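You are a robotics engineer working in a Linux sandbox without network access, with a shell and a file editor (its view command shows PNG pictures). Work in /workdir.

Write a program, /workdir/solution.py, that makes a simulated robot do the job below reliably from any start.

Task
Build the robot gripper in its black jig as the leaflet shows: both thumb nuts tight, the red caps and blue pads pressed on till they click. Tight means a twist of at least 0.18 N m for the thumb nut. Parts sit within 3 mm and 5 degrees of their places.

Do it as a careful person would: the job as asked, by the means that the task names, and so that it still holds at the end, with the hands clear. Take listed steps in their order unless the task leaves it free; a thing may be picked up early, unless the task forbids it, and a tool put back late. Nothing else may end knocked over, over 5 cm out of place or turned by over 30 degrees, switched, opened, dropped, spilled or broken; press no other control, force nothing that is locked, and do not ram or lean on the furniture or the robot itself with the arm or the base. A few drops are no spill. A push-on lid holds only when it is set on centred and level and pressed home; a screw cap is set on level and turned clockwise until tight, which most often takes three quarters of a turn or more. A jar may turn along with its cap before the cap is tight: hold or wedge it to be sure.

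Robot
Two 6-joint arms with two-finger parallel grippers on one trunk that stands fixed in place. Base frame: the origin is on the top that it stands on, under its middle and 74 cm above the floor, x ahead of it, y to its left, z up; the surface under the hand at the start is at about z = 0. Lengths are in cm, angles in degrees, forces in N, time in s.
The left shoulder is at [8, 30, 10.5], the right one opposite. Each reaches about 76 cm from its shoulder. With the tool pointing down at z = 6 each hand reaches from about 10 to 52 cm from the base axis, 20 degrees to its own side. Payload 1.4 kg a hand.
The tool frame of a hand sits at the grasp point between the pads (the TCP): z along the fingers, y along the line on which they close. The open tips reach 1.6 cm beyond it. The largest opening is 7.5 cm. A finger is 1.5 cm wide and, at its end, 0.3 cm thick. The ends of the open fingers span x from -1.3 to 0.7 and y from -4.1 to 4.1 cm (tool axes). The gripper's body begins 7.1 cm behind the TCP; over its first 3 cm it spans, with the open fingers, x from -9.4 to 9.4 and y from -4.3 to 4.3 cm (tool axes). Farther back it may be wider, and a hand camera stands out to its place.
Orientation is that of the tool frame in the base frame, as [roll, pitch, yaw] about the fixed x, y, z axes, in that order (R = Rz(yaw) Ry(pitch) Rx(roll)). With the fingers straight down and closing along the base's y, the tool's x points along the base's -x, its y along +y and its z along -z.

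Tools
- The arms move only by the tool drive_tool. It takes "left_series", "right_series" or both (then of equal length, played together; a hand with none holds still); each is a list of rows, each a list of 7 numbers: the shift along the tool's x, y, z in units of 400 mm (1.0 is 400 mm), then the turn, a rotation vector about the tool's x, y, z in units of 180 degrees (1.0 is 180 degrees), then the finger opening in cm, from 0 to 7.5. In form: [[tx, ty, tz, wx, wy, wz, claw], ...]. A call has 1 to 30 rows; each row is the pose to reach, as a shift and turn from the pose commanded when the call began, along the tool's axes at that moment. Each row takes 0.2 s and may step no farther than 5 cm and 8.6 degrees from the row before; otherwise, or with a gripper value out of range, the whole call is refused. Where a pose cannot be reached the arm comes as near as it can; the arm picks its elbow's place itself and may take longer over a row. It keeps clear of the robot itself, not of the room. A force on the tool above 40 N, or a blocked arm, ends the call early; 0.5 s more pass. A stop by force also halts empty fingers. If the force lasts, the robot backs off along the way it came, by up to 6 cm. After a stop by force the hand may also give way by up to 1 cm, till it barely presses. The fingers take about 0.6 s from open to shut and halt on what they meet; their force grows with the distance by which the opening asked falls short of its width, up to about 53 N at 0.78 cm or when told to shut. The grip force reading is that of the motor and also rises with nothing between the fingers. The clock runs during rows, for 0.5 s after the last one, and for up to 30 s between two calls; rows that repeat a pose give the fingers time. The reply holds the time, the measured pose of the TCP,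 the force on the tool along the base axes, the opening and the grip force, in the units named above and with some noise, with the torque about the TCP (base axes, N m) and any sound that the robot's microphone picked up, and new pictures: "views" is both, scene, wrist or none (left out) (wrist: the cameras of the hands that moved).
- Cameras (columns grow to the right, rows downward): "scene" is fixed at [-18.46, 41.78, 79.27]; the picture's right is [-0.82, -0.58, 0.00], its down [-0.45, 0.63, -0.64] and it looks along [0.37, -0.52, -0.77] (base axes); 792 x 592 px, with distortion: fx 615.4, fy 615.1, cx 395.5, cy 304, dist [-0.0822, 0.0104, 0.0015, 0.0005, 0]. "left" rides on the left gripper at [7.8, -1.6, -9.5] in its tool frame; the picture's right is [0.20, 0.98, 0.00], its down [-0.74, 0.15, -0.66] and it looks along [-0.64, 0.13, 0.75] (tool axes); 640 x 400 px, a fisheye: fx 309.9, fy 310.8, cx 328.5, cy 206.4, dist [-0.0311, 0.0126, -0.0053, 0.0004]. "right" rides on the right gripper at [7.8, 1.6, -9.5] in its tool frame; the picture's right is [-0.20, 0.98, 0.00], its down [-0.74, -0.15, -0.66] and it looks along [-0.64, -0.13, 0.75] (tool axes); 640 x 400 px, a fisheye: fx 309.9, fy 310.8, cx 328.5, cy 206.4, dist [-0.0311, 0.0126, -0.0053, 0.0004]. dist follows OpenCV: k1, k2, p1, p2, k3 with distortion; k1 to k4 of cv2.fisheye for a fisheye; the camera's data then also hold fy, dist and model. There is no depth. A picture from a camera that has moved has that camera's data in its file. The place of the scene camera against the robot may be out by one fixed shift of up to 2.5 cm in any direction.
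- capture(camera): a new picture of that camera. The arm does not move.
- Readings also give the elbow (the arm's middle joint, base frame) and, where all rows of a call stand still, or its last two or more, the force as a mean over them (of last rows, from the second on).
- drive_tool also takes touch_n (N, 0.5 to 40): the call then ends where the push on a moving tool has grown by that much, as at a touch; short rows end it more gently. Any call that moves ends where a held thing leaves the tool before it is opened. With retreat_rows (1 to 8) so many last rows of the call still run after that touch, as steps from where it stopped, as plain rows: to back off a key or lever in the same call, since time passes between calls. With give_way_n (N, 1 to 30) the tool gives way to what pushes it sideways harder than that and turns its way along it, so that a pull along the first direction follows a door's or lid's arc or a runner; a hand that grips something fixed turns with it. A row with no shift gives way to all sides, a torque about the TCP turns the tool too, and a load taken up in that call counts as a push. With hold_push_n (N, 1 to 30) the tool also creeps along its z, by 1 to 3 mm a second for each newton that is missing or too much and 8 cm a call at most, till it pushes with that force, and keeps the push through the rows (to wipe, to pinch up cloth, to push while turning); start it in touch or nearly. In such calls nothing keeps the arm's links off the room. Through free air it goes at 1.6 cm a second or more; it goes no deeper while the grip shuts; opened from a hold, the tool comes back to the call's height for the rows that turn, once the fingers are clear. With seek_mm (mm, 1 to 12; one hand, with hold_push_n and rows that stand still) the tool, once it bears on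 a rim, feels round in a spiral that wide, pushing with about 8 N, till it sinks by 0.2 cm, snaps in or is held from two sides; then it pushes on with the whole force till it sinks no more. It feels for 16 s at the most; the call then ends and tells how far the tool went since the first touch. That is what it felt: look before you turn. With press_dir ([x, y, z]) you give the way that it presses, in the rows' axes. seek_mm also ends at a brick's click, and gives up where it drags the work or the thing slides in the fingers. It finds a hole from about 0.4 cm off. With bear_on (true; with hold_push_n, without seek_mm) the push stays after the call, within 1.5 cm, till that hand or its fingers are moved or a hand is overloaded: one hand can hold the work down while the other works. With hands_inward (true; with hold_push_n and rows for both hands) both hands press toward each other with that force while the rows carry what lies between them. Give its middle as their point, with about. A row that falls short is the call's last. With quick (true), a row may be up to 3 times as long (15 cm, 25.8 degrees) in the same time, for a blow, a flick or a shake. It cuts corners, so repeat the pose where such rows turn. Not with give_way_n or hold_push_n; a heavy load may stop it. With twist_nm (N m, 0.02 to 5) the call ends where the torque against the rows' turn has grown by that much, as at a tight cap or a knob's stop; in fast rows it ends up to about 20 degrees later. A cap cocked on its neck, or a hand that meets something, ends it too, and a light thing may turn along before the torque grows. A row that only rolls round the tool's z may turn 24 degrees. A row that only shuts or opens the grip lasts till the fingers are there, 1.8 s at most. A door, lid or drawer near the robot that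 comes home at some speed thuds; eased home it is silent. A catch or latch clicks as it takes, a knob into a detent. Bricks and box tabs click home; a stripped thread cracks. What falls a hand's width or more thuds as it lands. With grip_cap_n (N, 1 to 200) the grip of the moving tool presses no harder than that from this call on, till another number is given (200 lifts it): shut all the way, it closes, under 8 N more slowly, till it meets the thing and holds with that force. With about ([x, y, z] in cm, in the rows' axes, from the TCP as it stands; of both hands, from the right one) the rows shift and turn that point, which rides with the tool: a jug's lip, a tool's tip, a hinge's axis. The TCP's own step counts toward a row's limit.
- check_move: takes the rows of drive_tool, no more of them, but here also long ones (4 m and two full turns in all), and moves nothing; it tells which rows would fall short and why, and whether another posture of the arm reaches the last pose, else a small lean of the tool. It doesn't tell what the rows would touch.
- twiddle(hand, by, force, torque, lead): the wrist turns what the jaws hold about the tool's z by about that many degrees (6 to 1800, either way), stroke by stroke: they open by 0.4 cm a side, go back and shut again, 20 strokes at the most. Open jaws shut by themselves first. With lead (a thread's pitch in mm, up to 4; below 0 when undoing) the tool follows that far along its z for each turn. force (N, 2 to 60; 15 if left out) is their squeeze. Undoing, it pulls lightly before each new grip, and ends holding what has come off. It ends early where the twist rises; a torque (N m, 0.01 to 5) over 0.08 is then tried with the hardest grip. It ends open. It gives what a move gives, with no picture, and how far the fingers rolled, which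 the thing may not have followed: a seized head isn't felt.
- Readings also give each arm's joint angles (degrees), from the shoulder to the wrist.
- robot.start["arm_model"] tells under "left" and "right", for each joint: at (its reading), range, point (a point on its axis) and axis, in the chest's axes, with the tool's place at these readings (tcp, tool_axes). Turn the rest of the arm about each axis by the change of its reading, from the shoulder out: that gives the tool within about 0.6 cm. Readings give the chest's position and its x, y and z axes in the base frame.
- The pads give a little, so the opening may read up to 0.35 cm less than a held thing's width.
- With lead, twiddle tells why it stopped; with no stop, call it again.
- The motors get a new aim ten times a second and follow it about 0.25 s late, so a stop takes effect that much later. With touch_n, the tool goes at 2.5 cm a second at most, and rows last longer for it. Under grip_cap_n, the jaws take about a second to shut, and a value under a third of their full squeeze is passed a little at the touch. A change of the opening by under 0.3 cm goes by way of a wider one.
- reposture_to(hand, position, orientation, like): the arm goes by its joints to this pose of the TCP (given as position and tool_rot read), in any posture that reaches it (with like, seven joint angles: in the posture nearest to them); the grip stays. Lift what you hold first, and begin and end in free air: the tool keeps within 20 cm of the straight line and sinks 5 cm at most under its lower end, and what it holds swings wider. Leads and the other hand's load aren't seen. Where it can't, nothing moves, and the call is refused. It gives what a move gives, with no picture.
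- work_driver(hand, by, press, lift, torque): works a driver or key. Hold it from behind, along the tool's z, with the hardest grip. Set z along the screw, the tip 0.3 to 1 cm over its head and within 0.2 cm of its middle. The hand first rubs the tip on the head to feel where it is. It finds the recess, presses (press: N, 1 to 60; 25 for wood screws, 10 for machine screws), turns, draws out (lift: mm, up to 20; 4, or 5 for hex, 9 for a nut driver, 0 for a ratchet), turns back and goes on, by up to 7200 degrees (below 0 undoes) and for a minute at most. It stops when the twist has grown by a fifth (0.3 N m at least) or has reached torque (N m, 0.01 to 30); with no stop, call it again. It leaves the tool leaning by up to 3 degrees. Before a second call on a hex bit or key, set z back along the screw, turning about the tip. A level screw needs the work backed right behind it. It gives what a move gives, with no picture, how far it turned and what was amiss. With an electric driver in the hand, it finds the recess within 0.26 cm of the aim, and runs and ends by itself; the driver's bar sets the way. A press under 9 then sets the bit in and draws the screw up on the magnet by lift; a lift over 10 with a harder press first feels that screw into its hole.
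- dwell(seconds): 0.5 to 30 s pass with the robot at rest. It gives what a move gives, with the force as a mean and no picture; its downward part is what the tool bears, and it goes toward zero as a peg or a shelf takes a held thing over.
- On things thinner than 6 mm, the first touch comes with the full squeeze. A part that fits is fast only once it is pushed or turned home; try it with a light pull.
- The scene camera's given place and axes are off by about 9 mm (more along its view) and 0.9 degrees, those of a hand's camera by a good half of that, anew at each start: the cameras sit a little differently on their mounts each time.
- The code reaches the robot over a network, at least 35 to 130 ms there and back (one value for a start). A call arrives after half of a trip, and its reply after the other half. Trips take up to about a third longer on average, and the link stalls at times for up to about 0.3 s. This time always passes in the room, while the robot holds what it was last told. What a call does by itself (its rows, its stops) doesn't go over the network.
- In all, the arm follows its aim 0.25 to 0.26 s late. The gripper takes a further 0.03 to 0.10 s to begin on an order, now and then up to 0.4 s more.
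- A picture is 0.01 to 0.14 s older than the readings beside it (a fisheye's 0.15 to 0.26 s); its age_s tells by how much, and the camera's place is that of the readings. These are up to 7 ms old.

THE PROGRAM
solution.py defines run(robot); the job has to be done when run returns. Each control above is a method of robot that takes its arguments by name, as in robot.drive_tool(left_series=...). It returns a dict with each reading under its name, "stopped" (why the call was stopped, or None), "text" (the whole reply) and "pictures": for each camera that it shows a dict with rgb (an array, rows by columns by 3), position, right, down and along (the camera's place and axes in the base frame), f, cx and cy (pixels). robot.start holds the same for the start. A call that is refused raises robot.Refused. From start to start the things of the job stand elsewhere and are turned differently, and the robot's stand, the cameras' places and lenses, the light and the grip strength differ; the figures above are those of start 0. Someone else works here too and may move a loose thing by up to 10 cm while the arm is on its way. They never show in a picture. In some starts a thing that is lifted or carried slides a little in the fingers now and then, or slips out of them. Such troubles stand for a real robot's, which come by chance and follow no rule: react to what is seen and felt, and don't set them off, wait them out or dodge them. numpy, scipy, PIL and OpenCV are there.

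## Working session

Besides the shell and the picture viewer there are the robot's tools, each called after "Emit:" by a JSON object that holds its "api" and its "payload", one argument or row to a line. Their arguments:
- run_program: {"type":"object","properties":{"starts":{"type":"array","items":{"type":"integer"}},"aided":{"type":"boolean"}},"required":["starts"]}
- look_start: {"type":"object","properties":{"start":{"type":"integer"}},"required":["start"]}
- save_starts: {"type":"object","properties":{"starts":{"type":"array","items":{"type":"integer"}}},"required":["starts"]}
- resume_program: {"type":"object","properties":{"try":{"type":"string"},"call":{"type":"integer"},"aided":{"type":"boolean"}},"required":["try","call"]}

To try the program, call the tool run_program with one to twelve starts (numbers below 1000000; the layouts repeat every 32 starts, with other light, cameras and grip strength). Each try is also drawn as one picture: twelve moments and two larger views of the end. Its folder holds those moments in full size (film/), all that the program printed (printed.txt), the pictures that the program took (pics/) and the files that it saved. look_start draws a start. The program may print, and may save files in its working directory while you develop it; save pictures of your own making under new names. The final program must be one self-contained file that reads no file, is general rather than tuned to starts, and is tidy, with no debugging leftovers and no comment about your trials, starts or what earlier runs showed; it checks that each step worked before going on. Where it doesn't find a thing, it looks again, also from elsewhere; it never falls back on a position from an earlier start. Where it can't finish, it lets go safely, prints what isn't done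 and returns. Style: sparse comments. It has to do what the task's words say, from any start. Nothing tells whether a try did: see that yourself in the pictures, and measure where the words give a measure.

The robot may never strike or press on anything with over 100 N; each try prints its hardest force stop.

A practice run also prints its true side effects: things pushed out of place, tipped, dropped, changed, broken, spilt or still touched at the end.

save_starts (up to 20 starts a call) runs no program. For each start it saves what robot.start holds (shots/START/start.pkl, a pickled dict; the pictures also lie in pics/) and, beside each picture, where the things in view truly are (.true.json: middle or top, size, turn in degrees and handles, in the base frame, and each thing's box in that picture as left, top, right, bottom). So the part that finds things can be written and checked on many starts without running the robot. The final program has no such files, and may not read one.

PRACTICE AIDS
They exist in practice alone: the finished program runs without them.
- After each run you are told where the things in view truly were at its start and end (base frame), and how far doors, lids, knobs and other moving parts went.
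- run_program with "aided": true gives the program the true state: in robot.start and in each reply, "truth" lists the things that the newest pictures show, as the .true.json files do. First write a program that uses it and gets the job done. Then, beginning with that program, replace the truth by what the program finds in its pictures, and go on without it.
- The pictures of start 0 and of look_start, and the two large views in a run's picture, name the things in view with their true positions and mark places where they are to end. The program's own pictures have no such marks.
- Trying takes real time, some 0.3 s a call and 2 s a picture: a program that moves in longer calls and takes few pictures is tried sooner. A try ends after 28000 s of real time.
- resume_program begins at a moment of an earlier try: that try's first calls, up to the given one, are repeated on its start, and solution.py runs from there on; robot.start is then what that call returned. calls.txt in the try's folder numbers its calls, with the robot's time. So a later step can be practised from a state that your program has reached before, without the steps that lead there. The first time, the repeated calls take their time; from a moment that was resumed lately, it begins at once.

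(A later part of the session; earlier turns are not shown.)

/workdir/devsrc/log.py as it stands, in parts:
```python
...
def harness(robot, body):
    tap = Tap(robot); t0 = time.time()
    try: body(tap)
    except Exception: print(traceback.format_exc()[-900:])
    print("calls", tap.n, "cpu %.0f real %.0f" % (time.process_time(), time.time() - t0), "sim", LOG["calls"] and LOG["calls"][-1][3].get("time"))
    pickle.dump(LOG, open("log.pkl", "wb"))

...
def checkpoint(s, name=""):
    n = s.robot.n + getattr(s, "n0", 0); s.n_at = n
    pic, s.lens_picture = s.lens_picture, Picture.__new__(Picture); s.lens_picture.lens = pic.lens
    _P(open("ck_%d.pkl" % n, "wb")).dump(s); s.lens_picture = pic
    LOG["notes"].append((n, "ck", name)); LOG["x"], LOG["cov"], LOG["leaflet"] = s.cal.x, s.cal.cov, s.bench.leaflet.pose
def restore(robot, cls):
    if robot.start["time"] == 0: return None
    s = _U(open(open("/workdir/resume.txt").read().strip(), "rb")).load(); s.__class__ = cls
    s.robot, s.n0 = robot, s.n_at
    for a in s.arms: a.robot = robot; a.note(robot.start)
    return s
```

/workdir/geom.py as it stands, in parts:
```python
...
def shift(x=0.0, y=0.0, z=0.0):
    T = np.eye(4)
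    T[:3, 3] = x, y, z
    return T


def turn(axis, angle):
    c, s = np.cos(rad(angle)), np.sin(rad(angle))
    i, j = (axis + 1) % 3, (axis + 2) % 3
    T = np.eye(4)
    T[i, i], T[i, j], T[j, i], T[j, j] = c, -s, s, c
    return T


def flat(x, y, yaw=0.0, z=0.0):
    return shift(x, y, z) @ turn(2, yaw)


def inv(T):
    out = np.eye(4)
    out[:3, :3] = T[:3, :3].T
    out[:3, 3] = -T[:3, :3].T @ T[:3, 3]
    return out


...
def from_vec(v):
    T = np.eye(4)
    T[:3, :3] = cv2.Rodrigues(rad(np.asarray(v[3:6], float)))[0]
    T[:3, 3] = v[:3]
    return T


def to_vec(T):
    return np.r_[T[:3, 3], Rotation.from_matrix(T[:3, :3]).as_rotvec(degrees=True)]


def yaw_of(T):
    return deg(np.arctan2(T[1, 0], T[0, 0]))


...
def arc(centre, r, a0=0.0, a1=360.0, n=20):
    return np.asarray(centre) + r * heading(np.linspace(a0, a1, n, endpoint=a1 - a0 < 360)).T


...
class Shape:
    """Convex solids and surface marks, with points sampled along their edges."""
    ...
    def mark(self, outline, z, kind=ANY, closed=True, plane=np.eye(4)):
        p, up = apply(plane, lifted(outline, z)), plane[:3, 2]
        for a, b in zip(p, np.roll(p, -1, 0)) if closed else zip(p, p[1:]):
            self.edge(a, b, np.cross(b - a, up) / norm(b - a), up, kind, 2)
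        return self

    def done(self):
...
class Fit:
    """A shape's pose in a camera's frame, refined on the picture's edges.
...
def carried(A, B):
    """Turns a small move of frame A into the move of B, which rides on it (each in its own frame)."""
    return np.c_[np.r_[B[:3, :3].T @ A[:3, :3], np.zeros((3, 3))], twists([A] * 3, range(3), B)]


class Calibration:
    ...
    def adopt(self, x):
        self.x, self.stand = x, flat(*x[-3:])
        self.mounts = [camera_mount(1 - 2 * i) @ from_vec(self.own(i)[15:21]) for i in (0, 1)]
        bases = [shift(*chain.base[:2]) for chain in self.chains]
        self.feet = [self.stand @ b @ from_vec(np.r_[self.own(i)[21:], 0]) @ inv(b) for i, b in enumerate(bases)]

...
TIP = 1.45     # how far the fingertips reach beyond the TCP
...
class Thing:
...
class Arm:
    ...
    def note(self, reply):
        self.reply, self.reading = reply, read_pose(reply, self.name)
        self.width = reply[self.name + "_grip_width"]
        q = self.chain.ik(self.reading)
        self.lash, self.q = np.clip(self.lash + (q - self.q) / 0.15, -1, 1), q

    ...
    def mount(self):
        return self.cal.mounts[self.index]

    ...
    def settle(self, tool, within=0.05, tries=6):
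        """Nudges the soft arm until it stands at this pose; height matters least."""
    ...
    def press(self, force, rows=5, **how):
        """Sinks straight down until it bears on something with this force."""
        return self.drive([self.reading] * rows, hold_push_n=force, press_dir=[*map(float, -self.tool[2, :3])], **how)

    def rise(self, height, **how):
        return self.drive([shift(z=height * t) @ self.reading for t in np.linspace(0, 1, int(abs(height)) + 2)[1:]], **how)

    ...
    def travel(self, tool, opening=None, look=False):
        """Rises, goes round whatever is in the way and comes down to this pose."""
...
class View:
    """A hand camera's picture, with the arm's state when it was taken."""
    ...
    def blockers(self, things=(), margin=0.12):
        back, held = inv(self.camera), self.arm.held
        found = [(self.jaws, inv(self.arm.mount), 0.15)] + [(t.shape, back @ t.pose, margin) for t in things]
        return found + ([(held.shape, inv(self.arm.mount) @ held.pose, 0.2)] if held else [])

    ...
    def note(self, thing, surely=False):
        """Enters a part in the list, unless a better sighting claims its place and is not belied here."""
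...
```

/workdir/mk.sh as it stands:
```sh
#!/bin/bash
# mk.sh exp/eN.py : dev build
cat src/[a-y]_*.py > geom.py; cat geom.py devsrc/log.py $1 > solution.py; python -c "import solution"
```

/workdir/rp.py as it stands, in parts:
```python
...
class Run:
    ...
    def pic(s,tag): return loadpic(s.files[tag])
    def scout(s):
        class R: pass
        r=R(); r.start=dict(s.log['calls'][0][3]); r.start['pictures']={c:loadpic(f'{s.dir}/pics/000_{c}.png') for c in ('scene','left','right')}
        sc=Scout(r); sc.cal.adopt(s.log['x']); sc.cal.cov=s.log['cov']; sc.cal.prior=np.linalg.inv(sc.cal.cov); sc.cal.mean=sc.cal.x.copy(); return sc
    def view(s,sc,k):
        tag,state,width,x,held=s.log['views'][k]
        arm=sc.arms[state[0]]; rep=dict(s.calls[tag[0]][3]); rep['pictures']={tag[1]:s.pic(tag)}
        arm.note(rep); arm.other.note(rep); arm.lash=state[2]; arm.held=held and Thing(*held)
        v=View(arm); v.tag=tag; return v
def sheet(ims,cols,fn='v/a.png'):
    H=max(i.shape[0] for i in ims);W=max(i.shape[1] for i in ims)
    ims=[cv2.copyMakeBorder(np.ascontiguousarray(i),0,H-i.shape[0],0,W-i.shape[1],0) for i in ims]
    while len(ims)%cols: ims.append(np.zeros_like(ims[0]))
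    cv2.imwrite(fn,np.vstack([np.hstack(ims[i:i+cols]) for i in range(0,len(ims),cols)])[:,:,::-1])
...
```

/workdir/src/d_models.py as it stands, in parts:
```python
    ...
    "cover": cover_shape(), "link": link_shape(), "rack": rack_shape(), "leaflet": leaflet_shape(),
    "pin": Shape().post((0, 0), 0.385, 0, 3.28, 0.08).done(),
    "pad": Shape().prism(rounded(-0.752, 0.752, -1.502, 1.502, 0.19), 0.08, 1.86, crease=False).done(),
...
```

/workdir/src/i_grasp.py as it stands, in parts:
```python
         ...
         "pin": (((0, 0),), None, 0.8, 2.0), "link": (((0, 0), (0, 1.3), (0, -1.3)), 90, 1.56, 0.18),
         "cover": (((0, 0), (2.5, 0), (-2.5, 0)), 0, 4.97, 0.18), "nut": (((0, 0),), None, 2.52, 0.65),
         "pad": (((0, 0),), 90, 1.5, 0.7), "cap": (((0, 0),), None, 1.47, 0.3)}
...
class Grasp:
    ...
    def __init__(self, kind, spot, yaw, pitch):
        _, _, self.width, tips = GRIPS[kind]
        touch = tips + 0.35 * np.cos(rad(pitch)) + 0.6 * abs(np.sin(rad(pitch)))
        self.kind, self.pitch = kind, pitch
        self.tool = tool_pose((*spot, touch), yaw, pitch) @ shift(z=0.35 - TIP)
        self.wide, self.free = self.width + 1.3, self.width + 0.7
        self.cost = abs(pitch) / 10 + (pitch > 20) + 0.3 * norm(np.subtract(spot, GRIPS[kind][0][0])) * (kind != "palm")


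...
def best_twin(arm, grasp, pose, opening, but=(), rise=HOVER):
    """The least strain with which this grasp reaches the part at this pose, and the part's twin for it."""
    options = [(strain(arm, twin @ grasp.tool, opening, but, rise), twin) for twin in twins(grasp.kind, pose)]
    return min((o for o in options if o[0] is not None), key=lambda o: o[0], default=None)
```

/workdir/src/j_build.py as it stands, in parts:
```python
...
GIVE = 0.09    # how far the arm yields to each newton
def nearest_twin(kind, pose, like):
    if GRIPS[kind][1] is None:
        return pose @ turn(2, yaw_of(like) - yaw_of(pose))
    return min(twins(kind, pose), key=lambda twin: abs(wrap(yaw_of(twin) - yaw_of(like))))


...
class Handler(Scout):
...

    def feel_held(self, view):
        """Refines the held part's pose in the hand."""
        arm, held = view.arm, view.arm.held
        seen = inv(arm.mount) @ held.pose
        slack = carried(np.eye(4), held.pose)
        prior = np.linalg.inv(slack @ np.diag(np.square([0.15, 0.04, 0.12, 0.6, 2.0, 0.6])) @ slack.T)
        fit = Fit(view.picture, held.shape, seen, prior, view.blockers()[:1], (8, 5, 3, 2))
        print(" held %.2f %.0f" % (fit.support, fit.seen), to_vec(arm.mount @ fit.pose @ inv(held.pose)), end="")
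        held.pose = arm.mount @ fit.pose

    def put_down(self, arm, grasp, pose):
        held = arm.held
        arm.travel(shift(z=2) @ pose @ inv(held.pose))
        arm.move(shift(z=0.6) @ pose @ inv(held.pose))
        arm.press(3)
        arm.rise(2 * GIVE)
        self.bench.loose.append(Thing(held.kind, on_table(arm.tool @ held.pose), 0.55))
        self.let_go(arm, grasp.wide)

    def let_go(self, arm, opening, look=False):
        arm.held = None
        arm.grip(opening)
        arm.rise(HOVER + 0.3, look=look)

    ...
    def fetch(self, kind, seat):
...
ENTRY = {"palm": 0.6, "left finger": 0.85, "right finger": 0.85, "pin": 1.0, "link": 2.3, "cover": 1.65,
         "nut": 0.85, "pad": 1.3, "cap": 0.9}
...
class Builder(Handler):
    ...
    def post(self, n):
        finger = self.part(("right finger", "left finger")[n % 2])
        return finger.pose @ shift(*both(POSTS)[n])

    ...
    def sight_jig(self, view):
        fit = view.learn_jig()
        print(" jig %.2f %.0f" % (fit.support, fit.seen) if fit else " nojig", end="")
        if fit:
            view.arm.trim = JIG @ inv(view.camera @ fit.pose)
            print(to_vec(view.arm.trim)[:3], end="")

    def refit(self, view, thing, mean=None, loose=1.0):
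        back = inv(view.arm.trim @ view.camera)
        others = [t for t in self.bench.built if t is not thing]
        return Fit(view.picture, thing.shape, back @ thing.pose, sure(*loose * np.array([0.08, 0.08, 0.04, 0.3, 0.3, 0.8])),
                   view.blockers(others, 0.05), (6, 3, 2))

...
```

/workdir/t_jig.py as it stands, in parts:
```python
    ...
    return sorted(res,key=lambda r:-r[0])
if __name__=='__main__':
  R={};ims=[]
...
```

View /workdir/runs/012_start0/film.png

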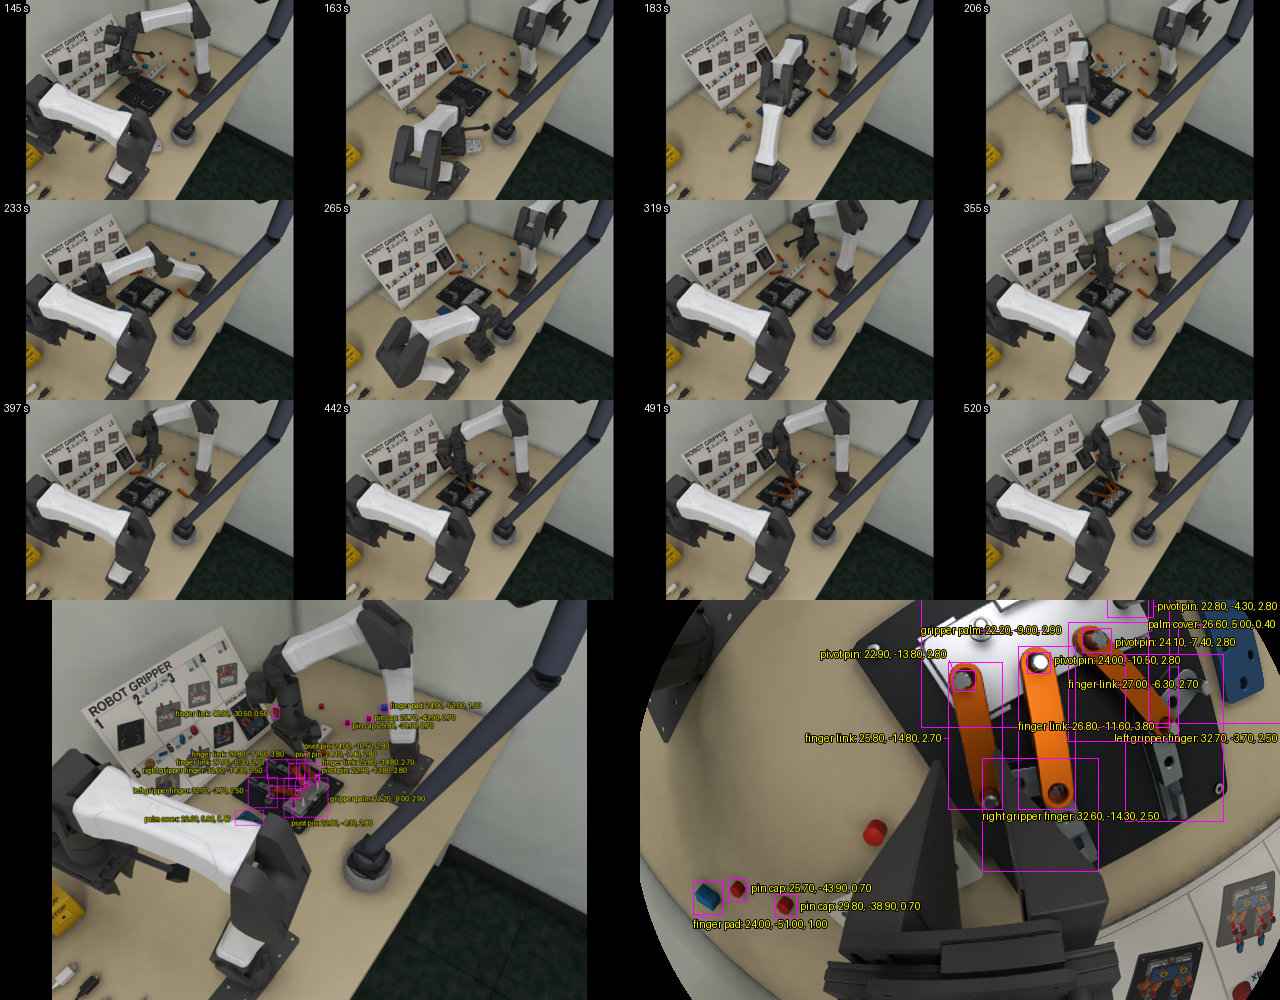

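```bash
cd /workdir; cat > sf.py <<'EOF'
# sf.py run callA callB ... : show fits drawn over the pictures of these calls (local call numbers)
from rp import *
def drawn(r,tag,scale=2,kinds=None,crop=None):
    im=r.pic(tag)['rgb']; im=cv2.resize(im,None,fx=scale,fy=scale,interpolation=cv2.INTER_CUBIC)
    txt=[]
    for t,kind,pose,sup,seen,uv,w in r.log['fits']:
        if t==tag and (kinds is None or kind in kinds):
            for p,ww in zip(uv,w):
                cv2.circle(im,tuple(int(x) for x in np.round((p+.5)*scale-.5)),1,(0,255,0) if ww>.5 else (255,0,255),-1)
            txt.append('%s %.2f'%(kind,sup))
    if crop: x0,y0,x1,y1=[int(c*scale) for c in crop]; im=im[y0:y1,x0:x1].copy()
    cv2.putText(im,'%s %s'%(tag[0],' '.join(txt[-4:])),(4,14),0,.5,(255,255,0),1)
    return im
if __name__=='__main__':
    r=Run(sys.argv[1])
    if len(sys.argv)==2:
        for tag in r.files: print(tag[0],tag[1][0],[(k,round(s,2)) for t,k,p,s,*_ in r.log['fits'] if t==tag][-3:])
    else:
        tags=[t for a in sys.argv[2:] for t in r.files if t[0]==int(a)]
        sheet([drawn(r,t,2,crop=(130,0,530,330)) for t in tags],2)
EOF
python sf.py 012_start0 | tail -22
```

```text
Traceback (most recent call last):
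  File "/workdir/sf.py", line 15, in <module>
    r=Run(sys.argv[1])
  File "/workdir/rp.py", line 16, in __init__
    assert len(tags)==len(files),(len(tags),len(files))
           ^^^^^^^^^^^^^^^^^^^^^
AssertionError: (26, 27)
```

```bash
cd /workdir; ls runs/012_start0/pics | grep png | tr '\n' ' '; head -90 runs/012_start0/calls.txt | tail -14 | cut -c1-160
```

```text
107_left.png 111_right.png 115_left.png 138_right.png 151_right.png 164_right.png 165_right.png 174_right.png 187_right.png 188_right.png 193_right.png 206_right.png 207_right.png 213_right.png 223_right.png 224_right.png 236_right.png 244_right.png 246_right.png 256_right.png 270_right.png 271_right.png 282_right.png 294_right.png 295_right.png 304_right.png 318_right.png 77 214.5 s drive_tool
78 215.2 s drive_tool
79 216.4 s drive_tool
80 218.1 s drive_tool
81 221.6 s drive_tool
82 228.2 s drive_tool
83 232.5 s drive_tool
84 240.8 s drive_tool
85 243.8 s drive_tool
86 246.6 s drive_tool
87 248.8 s drive_tool
88 249.5 s drive_tool
89 250.3 s drive_tool
90 251.0 s drive_tool
```

```bash
cd /workdir; python - <<'EOF'
s=open('rp.py').read()
s=s.replace("        assert len(tags)==len(files),(len(tags),len(files))\n","        files=files[len(files)-len(tags):]\n")
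open('rp.py','w').write(s)
EOF
python sf.py 012_start0 | tail -14
```

```text
96 r [('pin', 0.69), ('jig', 0.85)]
106 r [('jig', 0.85), ('pin', 0.54)]
107 r [('rack', 0.46), ('rack', 0.21), ('pin', 0.78)]
118 r [('pin', 0.43), ('jig', 0.85)]
126 r [('jig', 0.85), ('pin', 0.61)]
127 r [('link', 0.76), ('link', 0.28), ('link', 0.33)]
137 r [('link', 0.43), ('jig', 0.85)]
150 r [('jig', 0.85), ('link', 0.7)]
151 r [('link', 0.53), ('link', 0.37), ('link', 0.28)]
162 r [('link', 0.78), ('jig', 0.84)]
173 r [('jig', 0.84), ('link', 0.83)]
174 r [('link', 0.82), ('link', 0.32), ('link', 0.33)]
183 r [('link', 0.75), ('jig', 0.85)]
195 r [('jig', 0.81), ('link', 0.83)]
```

```bash
cd /workdir; python sf.py 012_start0 137 150 118 183
```

```text
(no output)
```

View /workdir/v/a.png

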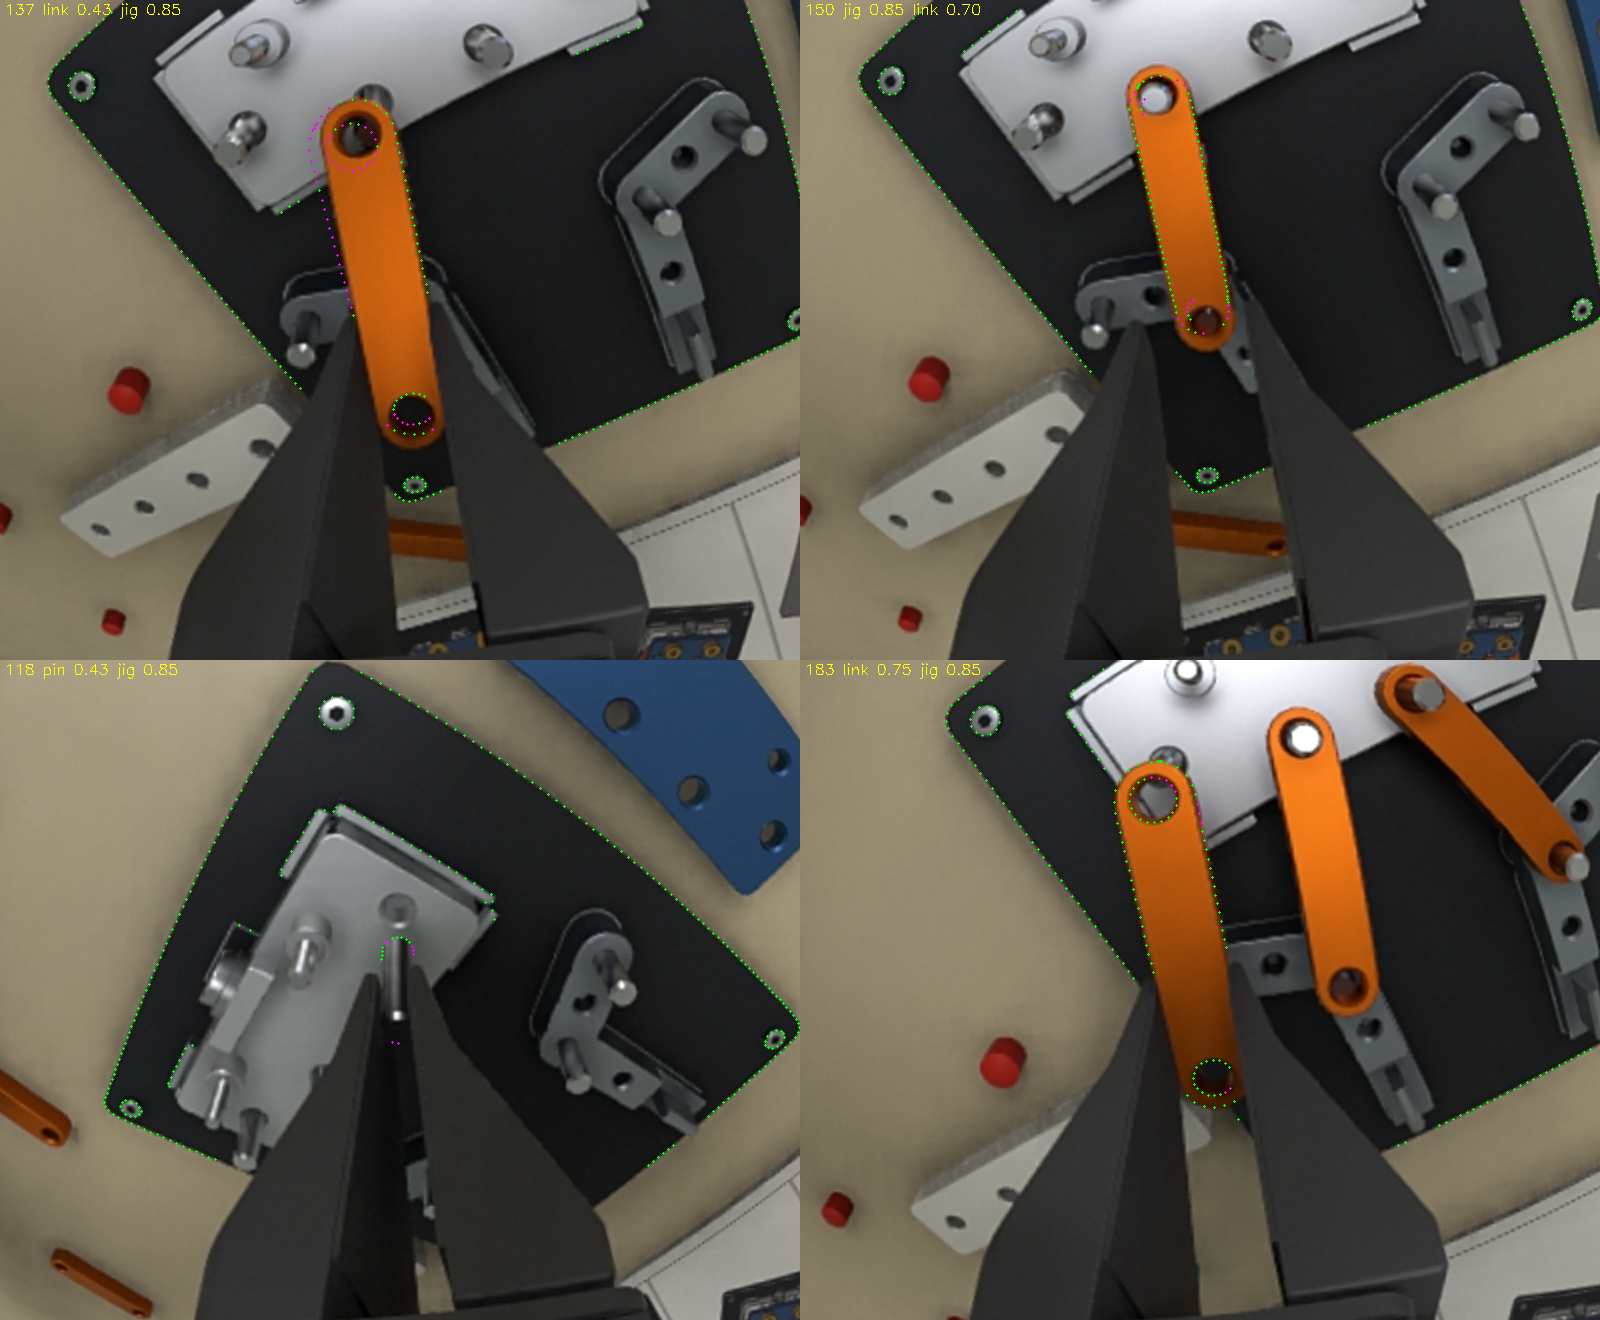

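```bash
cd /workdir; cat > t_held.py <<'EOF'
from rp import *
r=Run(sys.argv[1]); sc=r.scout()
for k,(tag,state,width,x,held) in enumerate(r.log['views']):
    if not held: continue
    sc.cal.adopt(x); v=r.view(sc,k); arm=v.arm; h=arm.held
    bl=v.blockers()[:1]; res=[]
    for dx in (-.4,0,.4):
      for dz in (-.3,0,.3):
        for ry in (-10,-5,0,5,10):
            start=from_vec([dx,0,dz,0,ry,0])@h.pose
            slack=carried(np.eye(4),h.pose)
            prior=np.linalg.inv(slack@np.diag(np.square([.6,.1,.6,2,15,2]))@slack.T)
            f=Fit(v.picture,h.shape,inv(arm.mount)@start,prior,bl,(8,5,3,2),inv(arm.mount)@h.pose)
            res.append((f.support,f.seen,to_vec(arm.mount@f.pose@inv(h.pose)),f))
    res.sort(key=lambda t:-t[0])
    print(tag,h.kind,width)
    for s in res[:2]+res[10:11]: print('   %.2f %.0f'%s[:2],s[2])
    f=res[0][3]; C=np.linalg.inv(f.info+prior); B=np.linalg.inv(slack); print('   sd',np.sqrt(np.diag(B@C@B.T)))
EOF
python t_held.py 012_start0
```

```text
Traceback (most recent call last):
  File "/workdir/t_held.py", line 2, in <module>
    r=Run(sys.argv[1]); sc=r.scout()
                           ~~~~~~~^^
  File "/workdir/rp.py", line 21, in scout
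    r=R(); r.start=dict(s.log['calls'][0][3]); r.start['pictures']={c:loadpic(f'{s.dir}/pics/000_{c}.png') for c in ('scene','left','right')}
                                                                      ~~~~~~~^^^^^^^^^^^^^^^^^^^^^^^^^^^^^
  File "/workdir/rp.py", line 5, in loadpic
    d=json.load(open(fn[:-4]+'.json')); d['rgb']=cv2.imread(fn)[:,:,::-1].copy(); return d
                ~~~~^^^^^^^^^^^^^^^^^
FileNotFoundError: [Errno 2] No such file or directory: '/workdir/runs/012_start0/pics/000_scene.json'
```

```bash
cd /workdir; sed -i "s#r.start\['pictures'\]={c:loadpic(f'{s.dir}/pics/000_{c}.png') for c in ('scene','left','right')}#r.start['pictures']={c:loadpic(f'{s.dir}/pics/000_{c}.png') for c in ('scene','left','right') if os.path.exists(f'{s.dir}/pics/000_{c}.png')}#" rp.py; python t_held.py 012_start0
```

```text
(39, 'right') right finger 1.56
   0.67 196 [-0.03  0.01 -0.09 -0.46  0.2   0.18]
   0.67 196 [-0.03  0.01 -0.09 -0.46  0.19  0.17]
   0.67 196 [-0.03  0.01 -0.09 -0.48  0.18  0.18]
   sd [0.02 0.01 0.03 0.45 0.32 0.17]
(60, 'right') pin 0.66
   0.61 4 [-0.55 -0.01 -0.43  0.18 -3.78 -0.  ]
   0.61 4 [-0.55 -0.01 -0.43  0.22 -4.31 -0.  ]
   0.60 15 [-0.05  0.1   0.66 -1.23 -1.11  0.06]
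   sd [0.36 0.09 0.43 1.6  3.79 2.  ]
(78, 'right') pin 0.66
   0.72 11 [  0.38  -0.02   0.36   1.03 -10.17   0.  ]
   0.72 11 [  0.38  -0.02   0.36   1.03 -10.17   0.  ]
   0.70 4 [ -0.54   0.    -0.16   0.06 -11.57  -0.  ]
   sd [0.23 0.08 0.46 1.31 2.1  2.  ]
(96, 'right') pin 0.66
   0.75 10 [  0.31  -0.     0.29   0.51 -10.26  -0.01]
   0.75 10 [  0.31  -0.     0.29   0.5  -10.27  -0.01]
   0.73 9 [-0.37  0.01 -0.36 -0.45  8.12  0.01]
   sd [0.24 0.08 0.47 1.37 2.14 2.  ]
(118, 'right') pin 0.66
   0.69 5 [  0.18   0.06   0.69  -0.58 -22.08  -0.02]
   0.62 10 [  0.38  -0.03   0.37   1.3  -10.62   0.01]
   0.53 20 [ 0.18  0.09  0.34 -1.84 15.75 -0.  ]
   sd [0.15 0.08 0.48 1.96 4.3  2.  ]
(137, 'right') link 1.52
   0.83 84 [  0.35   0.03   0.21   2.48 -21.91   1.25]
   0.82 85 [  0.35   0.03   0.21   2.5  -21.96   1.26]
   0.82 85 [  0.35   0.03   0.21   2.5  -21.98   1.25]
   sd [0.06 0.03 0.05 1.25 2.17 0.31]
(162, 'right') link 1.52
   0.78 61 [-0.02 -0.   -0.14 -0.29  0.04  0.02]
   0.78 61 [-0.02 -0.   -0.14 -0.29  0.04  0.02]
   0.78 61 [-0.02 -0.   -0.15 -0.32  0.06  0.03]
   sd [0.05 0.04 0.1  1.36 0.62 0.5 ]
(183, 'right') link 1.52
   0.80 81 [ 0.11  0.04  0.27  2.68 -8.2   0.59]
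   0.80 80 [ 0.11  0.04  0.28  2.67 -8.28  0.58]
   0.80 80 [ 0.11  0.04  0.27  2.66 -8.09  0.61]
   sd [0.04 0.03 0.06 1.29 1.99 0.42]
```

```bash
cd /workdir; python - <<'EOF'
from sf import *
r=Run('012_start0')
ims=[]
for n in (60,78,96,118):
    im=r.pic((n,'right'))['rgb'][115:215,290:370]
    ims.append(cv2.resize((255*(im/255.)**.7).astype(np.uint8),None,fx=5,fy=5,interpolation=cv2.INTER_CUBIC))
for n in (60,78,96,118): ims.append(drawn(r,(n,'right'),5,['pin'],(290,115,370,215)))
sheet(ims,4)
EOF
```

```text
(no output)
```

View /workdir/v/a.png

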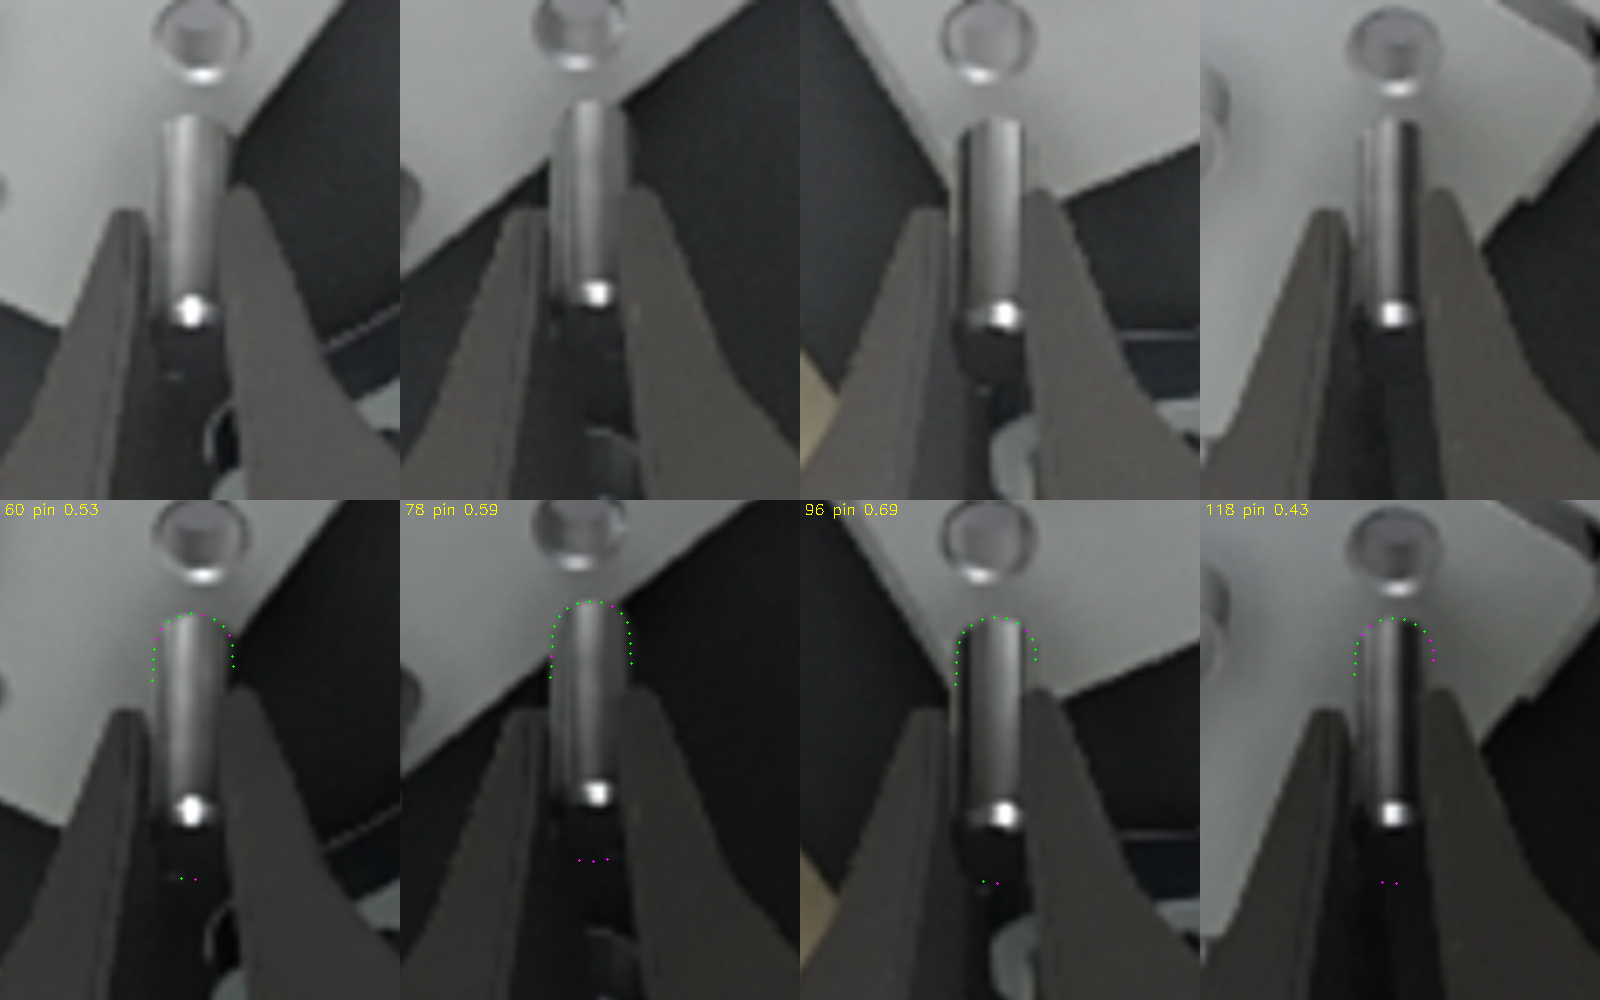

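```bash
cd /workdir; python - <<'EOF'
s=open('src/d_models.py').read()
s=s.replace('''Shape().post((0, 0), 0.385, 0, 3.28, 0.08).done()''','''Shape().post((0, 0), 0.385, 0, 3.28, 0.08).mark(arc((0, 0), 0.32, n=14), 3.28).done()''')
open('src/d_models.py','w').write(s)
s=open('src/j_build.py').read()
a=s.index('    def feel_held'); b=s.index('    def put_down')
s=s[:a]+'''    def feel_held(self, view):
        """Finds how the held part lies between the jaws; returns the angle by which it has turned there."""
        arm, held = view.arm, view.arm.held
        pinch, back, jaws = shift(z=TIP - 0.35), inv(arm.mount), view.blockers()[:1]
        slack = carried(pinch, held.pose)

        def fit(slide, swing, *sigmas):
            start = back @ pinch @ shift(z=slide) @ turn(1, swing) @ inv(pinch) @ held.pose
            prior = np.linalg.inv(slack @ np.diag(np.square(sigmas)) @ slack.T)
            return Fit(view.picture, held.shape, start, prior, jaws, (8, 5, 3, 2), back @ held.pose)

        firm = fit(0, 0, 0.12, 0.04, 0.1, 0.6, 1.0, 0.6)
        slid = max((fit(z, a, 0.2, 0.05, 0.4, 0.8, 12, 0.8) for z in (0, 0.4) for a in (0, -10, 10, -22, 22)), key=lambda f: f.support * f.seen)
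        best = slid if slid.support > firm.support + 0.06 and slid.seen > 0.8 * firm.seen else firm
        moved = to_vec(inv(pinch) @ arm.mount @ best.pose @ inv(held.pose) @ pinch)
        print(" held %.2f %.2f %.0f" % (firm.support, slid.support, best.seen), moved, end="")
        held.pose = arm.mount @ best.pose
        return moved[4]

'''+s[b:]
open('src/j_build.py','w').write(s)
s=open('src/i_grasp.py').read()
s=s.replace('"nut": (((0, 0),), None, 2.52, 0.65)','"nut": (((0, 0),), None, 2.52, 0.8)')
s=s.replace('shift(z=0.35 - TIP)','shift(0.25 * (kind == "link"), 0, 0.35 - TIP)')
open('src/i_grasp.py','w').write(s)
EOF
cat > exp/e7.py <<'EOF'
def say(arm): 
    t=arm.reply["text"].split("\n"); return [l for l in t if not l.startswith(("left_","right_","chest","time")) or arm.name in l and ("force" in l or "torque" in l)]
def install(self, kind, n):
    arm, grasp = self.fetch(kind, self.seat(kind, n))
    held, entry = arm.held, ENTRY[kind]
    like = best_twin(arm, grasp, self.seat(kind, n), grasp.free)[1]
    arm.travel(shift(z=entry + 1.5) @ like @ inv(held.pose), look=True)
    view = View(arm)
    self.feel_held(view)
    self.sight_jig(view)
    seat = nearest_twin(kind, self.seat(kind, n), like)
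    ok = arm.settle(shift(z=entry + 0.3) @ seat @ inv(held.pose), 0.04, 8)
    rel = lambda: to_vec(inv(seat) @ arm.tool @ held.pose)
    print("\n  settle", ok, rel(), end="")
    stop = arm.press(5, 10)
    print(" press", rel(), stop, end="")
    if kind in ("cap","pad"):
        for f in (10,16,24,30):
            stop=arm.press(f,10); print("\n  ",f,rel(),stop,say(arm),end="")
            if "click" in arm.reply["text"]: break
        arm.rise((f-3)*GIVE)
    elif kind=="nut":
        checkpoint(self,"nuton"); arm.held=None
        for k in range(4):
            r=self.robot.twiddle(hand=arm.name,by=720,lead=1.0,torque=0.25); arm.note(r); arm.opening=arm.width
            print("\n  tw",rel(),r["stopped"],r["time"],arm.width,say(arm),end="")
            if r["stopped"]: break
    elif rel()[2] > 0.25:
        stop = arm.press(10, 10, seek_mm=4)
        print("\n  seek", rel(), stop, end="")
    if kind!="nut": arm.rise(4 * GIVE)
    thing = Thing(kind, seat)
    self.let_go(arm, grasp.free, look=True)
    view = View(arm)
    self.sight_jig(view)
    fit = self.refit(view, thing, loose=2)
    print(" check %.2f %.0f" % (fit.support, fit.seen), to_vec(inv(seat) @ arm.trim @ view.camera @ fit.pose))
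    pose = arm.trim @ view.camera @ fit.pose
    thing.pose = flat(*pose[:2, 3], yaw_of(pose), seat[2, 3])
    self.bench.built.append(thing)
def body(robot):
    s=restore(robot,Builder)
    for kind,n in [("link",0),("link",1),("link",2),("cover",0),("nut",0),("pad",0),("cap",0),("cap",2)]:
        for attempt in range(3):
            try: install(s,kind,n);checkpoint(s,kind);break
            except Trouble as t: print('TROUBLE',t)
def run(robot): harness(robot,body)
EOF
./mk.sh exp/e7.py; echo /workdir/runs/012_start0/ck_206.pkl > resume.txt
```

```text
(no output)
```

Emit:
{"api": "resume_program", "payload": {
  "try": "012_start0",
  "call": 206
}}

```text
start 0: the program ran to its end; ended at 748 s after 178 calls; force stops 1, the hardest at 40 N; side effects: none; picture: runs/013_start0/film.png
truly, at the start (base frame, cm): gripper palm middle [9.4, 13.1, 2.1], turned 44.0 degrees; left gripper finger middle [26.4, 23.7, 1.7], turned 3.0 degrees; right gripper finger middle [39.2, 14.1, 1.7], turned 82.0 degrees; pivot pin middle [32.9, -21.0, 2.1], turned -89.0 degrees; finger link middle [41.7, -19.3, 0.5], turned -41.0 degrees; pivot pin middle [32.9, -24.6, 2.1], turned -89.0 degrees; finger link middle [48.0, -30.5, 0.5], turned 68.0 degrees; pivot pin middle [33.0, -28.2, 2.1], turned -89.0 degrees; finger link middle [12.6, -20.8, 0.5], turned -104.0 degrees; pivot pin middle [33.0, -31.8, 2.1], turned -89.0 degrees; finger link middle [20.8, -35.2, 0.5], turned -111.0 degrees; palm cover middle [26.6, 5.0, 0.4], turned 176.0 degrees; finger pad middle [24.0, -51.0, 1.0], turned -54.0 degrees; pin cap middle [25.7, -43.9, 0.7], turned -43.0 degrees; pin cap middle [29.8, -38.9, 0.7], turned 17.0 degrees; thumb nut middle [29.9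, 14.8, 0.8], turned 170.0 degrees
truly, at the end (base frame, cm): gripper palm middle [22.2, -9.0, 2.9], turned -90.0 degrees; left gripper finger middle [32.6, -3.7, 2.5], turned -90.0 degrees; right gripper finger middle [32.7, -14.2, 2.5], turned -90.0 degrees; pivot pin middle [22.9, -4.3, 2.8], turned -56.0 degrees; finger link middle [27.0, -6.3, 2.7], turned -70.0 degrees; pivot pin middle [23.0, -13.6, 2.8], turned -11.0 degrees; finger link middle [48.0, -30.5, 0.5], turned 68.0 degrees; pivot pin middle [24.1, -7.4, 2.8], turned -32.0 degrees; finger link middle [27.1, -11.6, 2.7], turned -110.0 degrees; pivot pin middle [24.1, -10.6, 2.8], turned -30.0 degrees; finger link middle [25.8, -14.7, 2.7], turned -110.0 degrees; palm cover middle [22.7, -9.0, 3.6], turned -90.0 degrees; finger pad middle [35.9, -12.7, 2.4], turned -90.0 degrees; pin cap middle [29.9, -12.7, 3.9], turned 2.0 degrees; pin cap middle [28.7, -15.8, 3.9], turned 62.0 degrees; thumb nut middle [21.2, -11.9, 5.3], turned -87.0 degrees
0.15, 0.02]', 'right_finger_force: 52.9', "right joints allow a turn about the tool's z of: [30.0, -220.0]", 'stops so far: 1, the hardest at 40 N']
   24 [-0.17  0.04 -0.18  1.55  0.35  0.43] None ['right_contact_force: [1.0, -5.8, 24.7]', 'right_mean force: [0.74, -4.09, 22.94]', 'right_torque: [-0.42, 0.11, 0.0]', 'right_finger_force: 52.9', "right joints allow a turn about the tool's z of: [30.0, -220.0]", 'stops so far: 1, the hardest at 40 N']
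   30 [-0.2  -0.22 -0.68  1.36  0.45  0.35] None ['right_contact_force: [-0.2, -5.8, 29.3]', 'right_mean force: [-0.61, -6.37, 28.94]', 'right_torque: [-0.35, 0.08, -0.03]', 'right_finger_force: 52.9', "right joints allow a turn about the tool's z of: [30.0, -220.0]", 'stops so far: 1, the hardest at 40 N'] jig 0.85 177[ 0.03 -0.02 -0.01] check 0.72 27 [-0.06  0.04  0.01  0.    0.01 -0.01]
cap right 0 touch 0.00 width 1.40 off [-0.01 -0.06 -0.05  0.23  0.15 -0.01] shut [-0.02  0.04 -0.07]
 held 0.84 0.85 11 [ 0.03  0.01  0.01 -0.    0.03  0.  ] jig 0.83 196[ 0.01 -0.04  0.01]
  settle True [-0.03  0.02  1.18  0.14  0.05 -0.05] press [-0.1   0.02  0.06  0.61  0.03  0.02] None
   10 [-0.09  0.06 -0.08  1.19 -0.07 -0.01] None ['right_contact_force: [-0.6, -2.6, 11.2]', 'right_mean force: [0.7, -1.68, 10.4]', 'right_torque: [-0.13, 0.02, -0.03]', 'right_finger_force: 53.3', "right joints allow a turn about the tool's z of: [30.0, -210.0]", 'heard: snap', 'stops so far: 1, the hardest at 40 N']
   16 [-0.09  0.05 -0.11  1.29 -0.07 -0.  ] None ['right_contact_force: [1.2, -3.3, 17.0]', 'right_mean force: [0.97, -2.54, 16.63]', 'right_torque: [-0.28, 0.11, 0.0]', 'right_finger_force: 53.0', "right joints allow a turn about the tool's z of: [30.0, -210.0]", 'stops so far: 1, the hardest at 40 N']
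   24 [-0.13  0.   -0.15  1.69 -0.08 -0.04] None ['right_contact_force: [-0.4, -4.9, 24.4]', 'right_mean force: [0.48, -4.41, 23.65]', 'right_torque: [-0.32, 0.12, -0.02]', 'right_finger_force: 52.9', "right joints allow a turn about the tool's z of: [30.0, -210.0]", 'stops so far: 1, the hardest at 40 N']
   30 [-0.23 -0.23 -0.58  1.4   0.22  0.  ] None ['right_contact_force: [-1.4, -7.0, 29.9]', 'right_mean force: [-0.64, -6.17, 28.91]', 'right_torque: [-0.38, 0.08, 0.02]', 'right_finger_force: 53.3', "right joints allow a turn about the tool's z of: [30.0, -210.0]", 'stops so far: 1, the hardest at 40 N'] jig 0.84 194[-0.01 -0.05  0.01] check 0.80 27 [-0.08  0.02 -0.   -0.02 -0.   -0.03]
calls 178 cpu 15 real 379 sim 747.8
```

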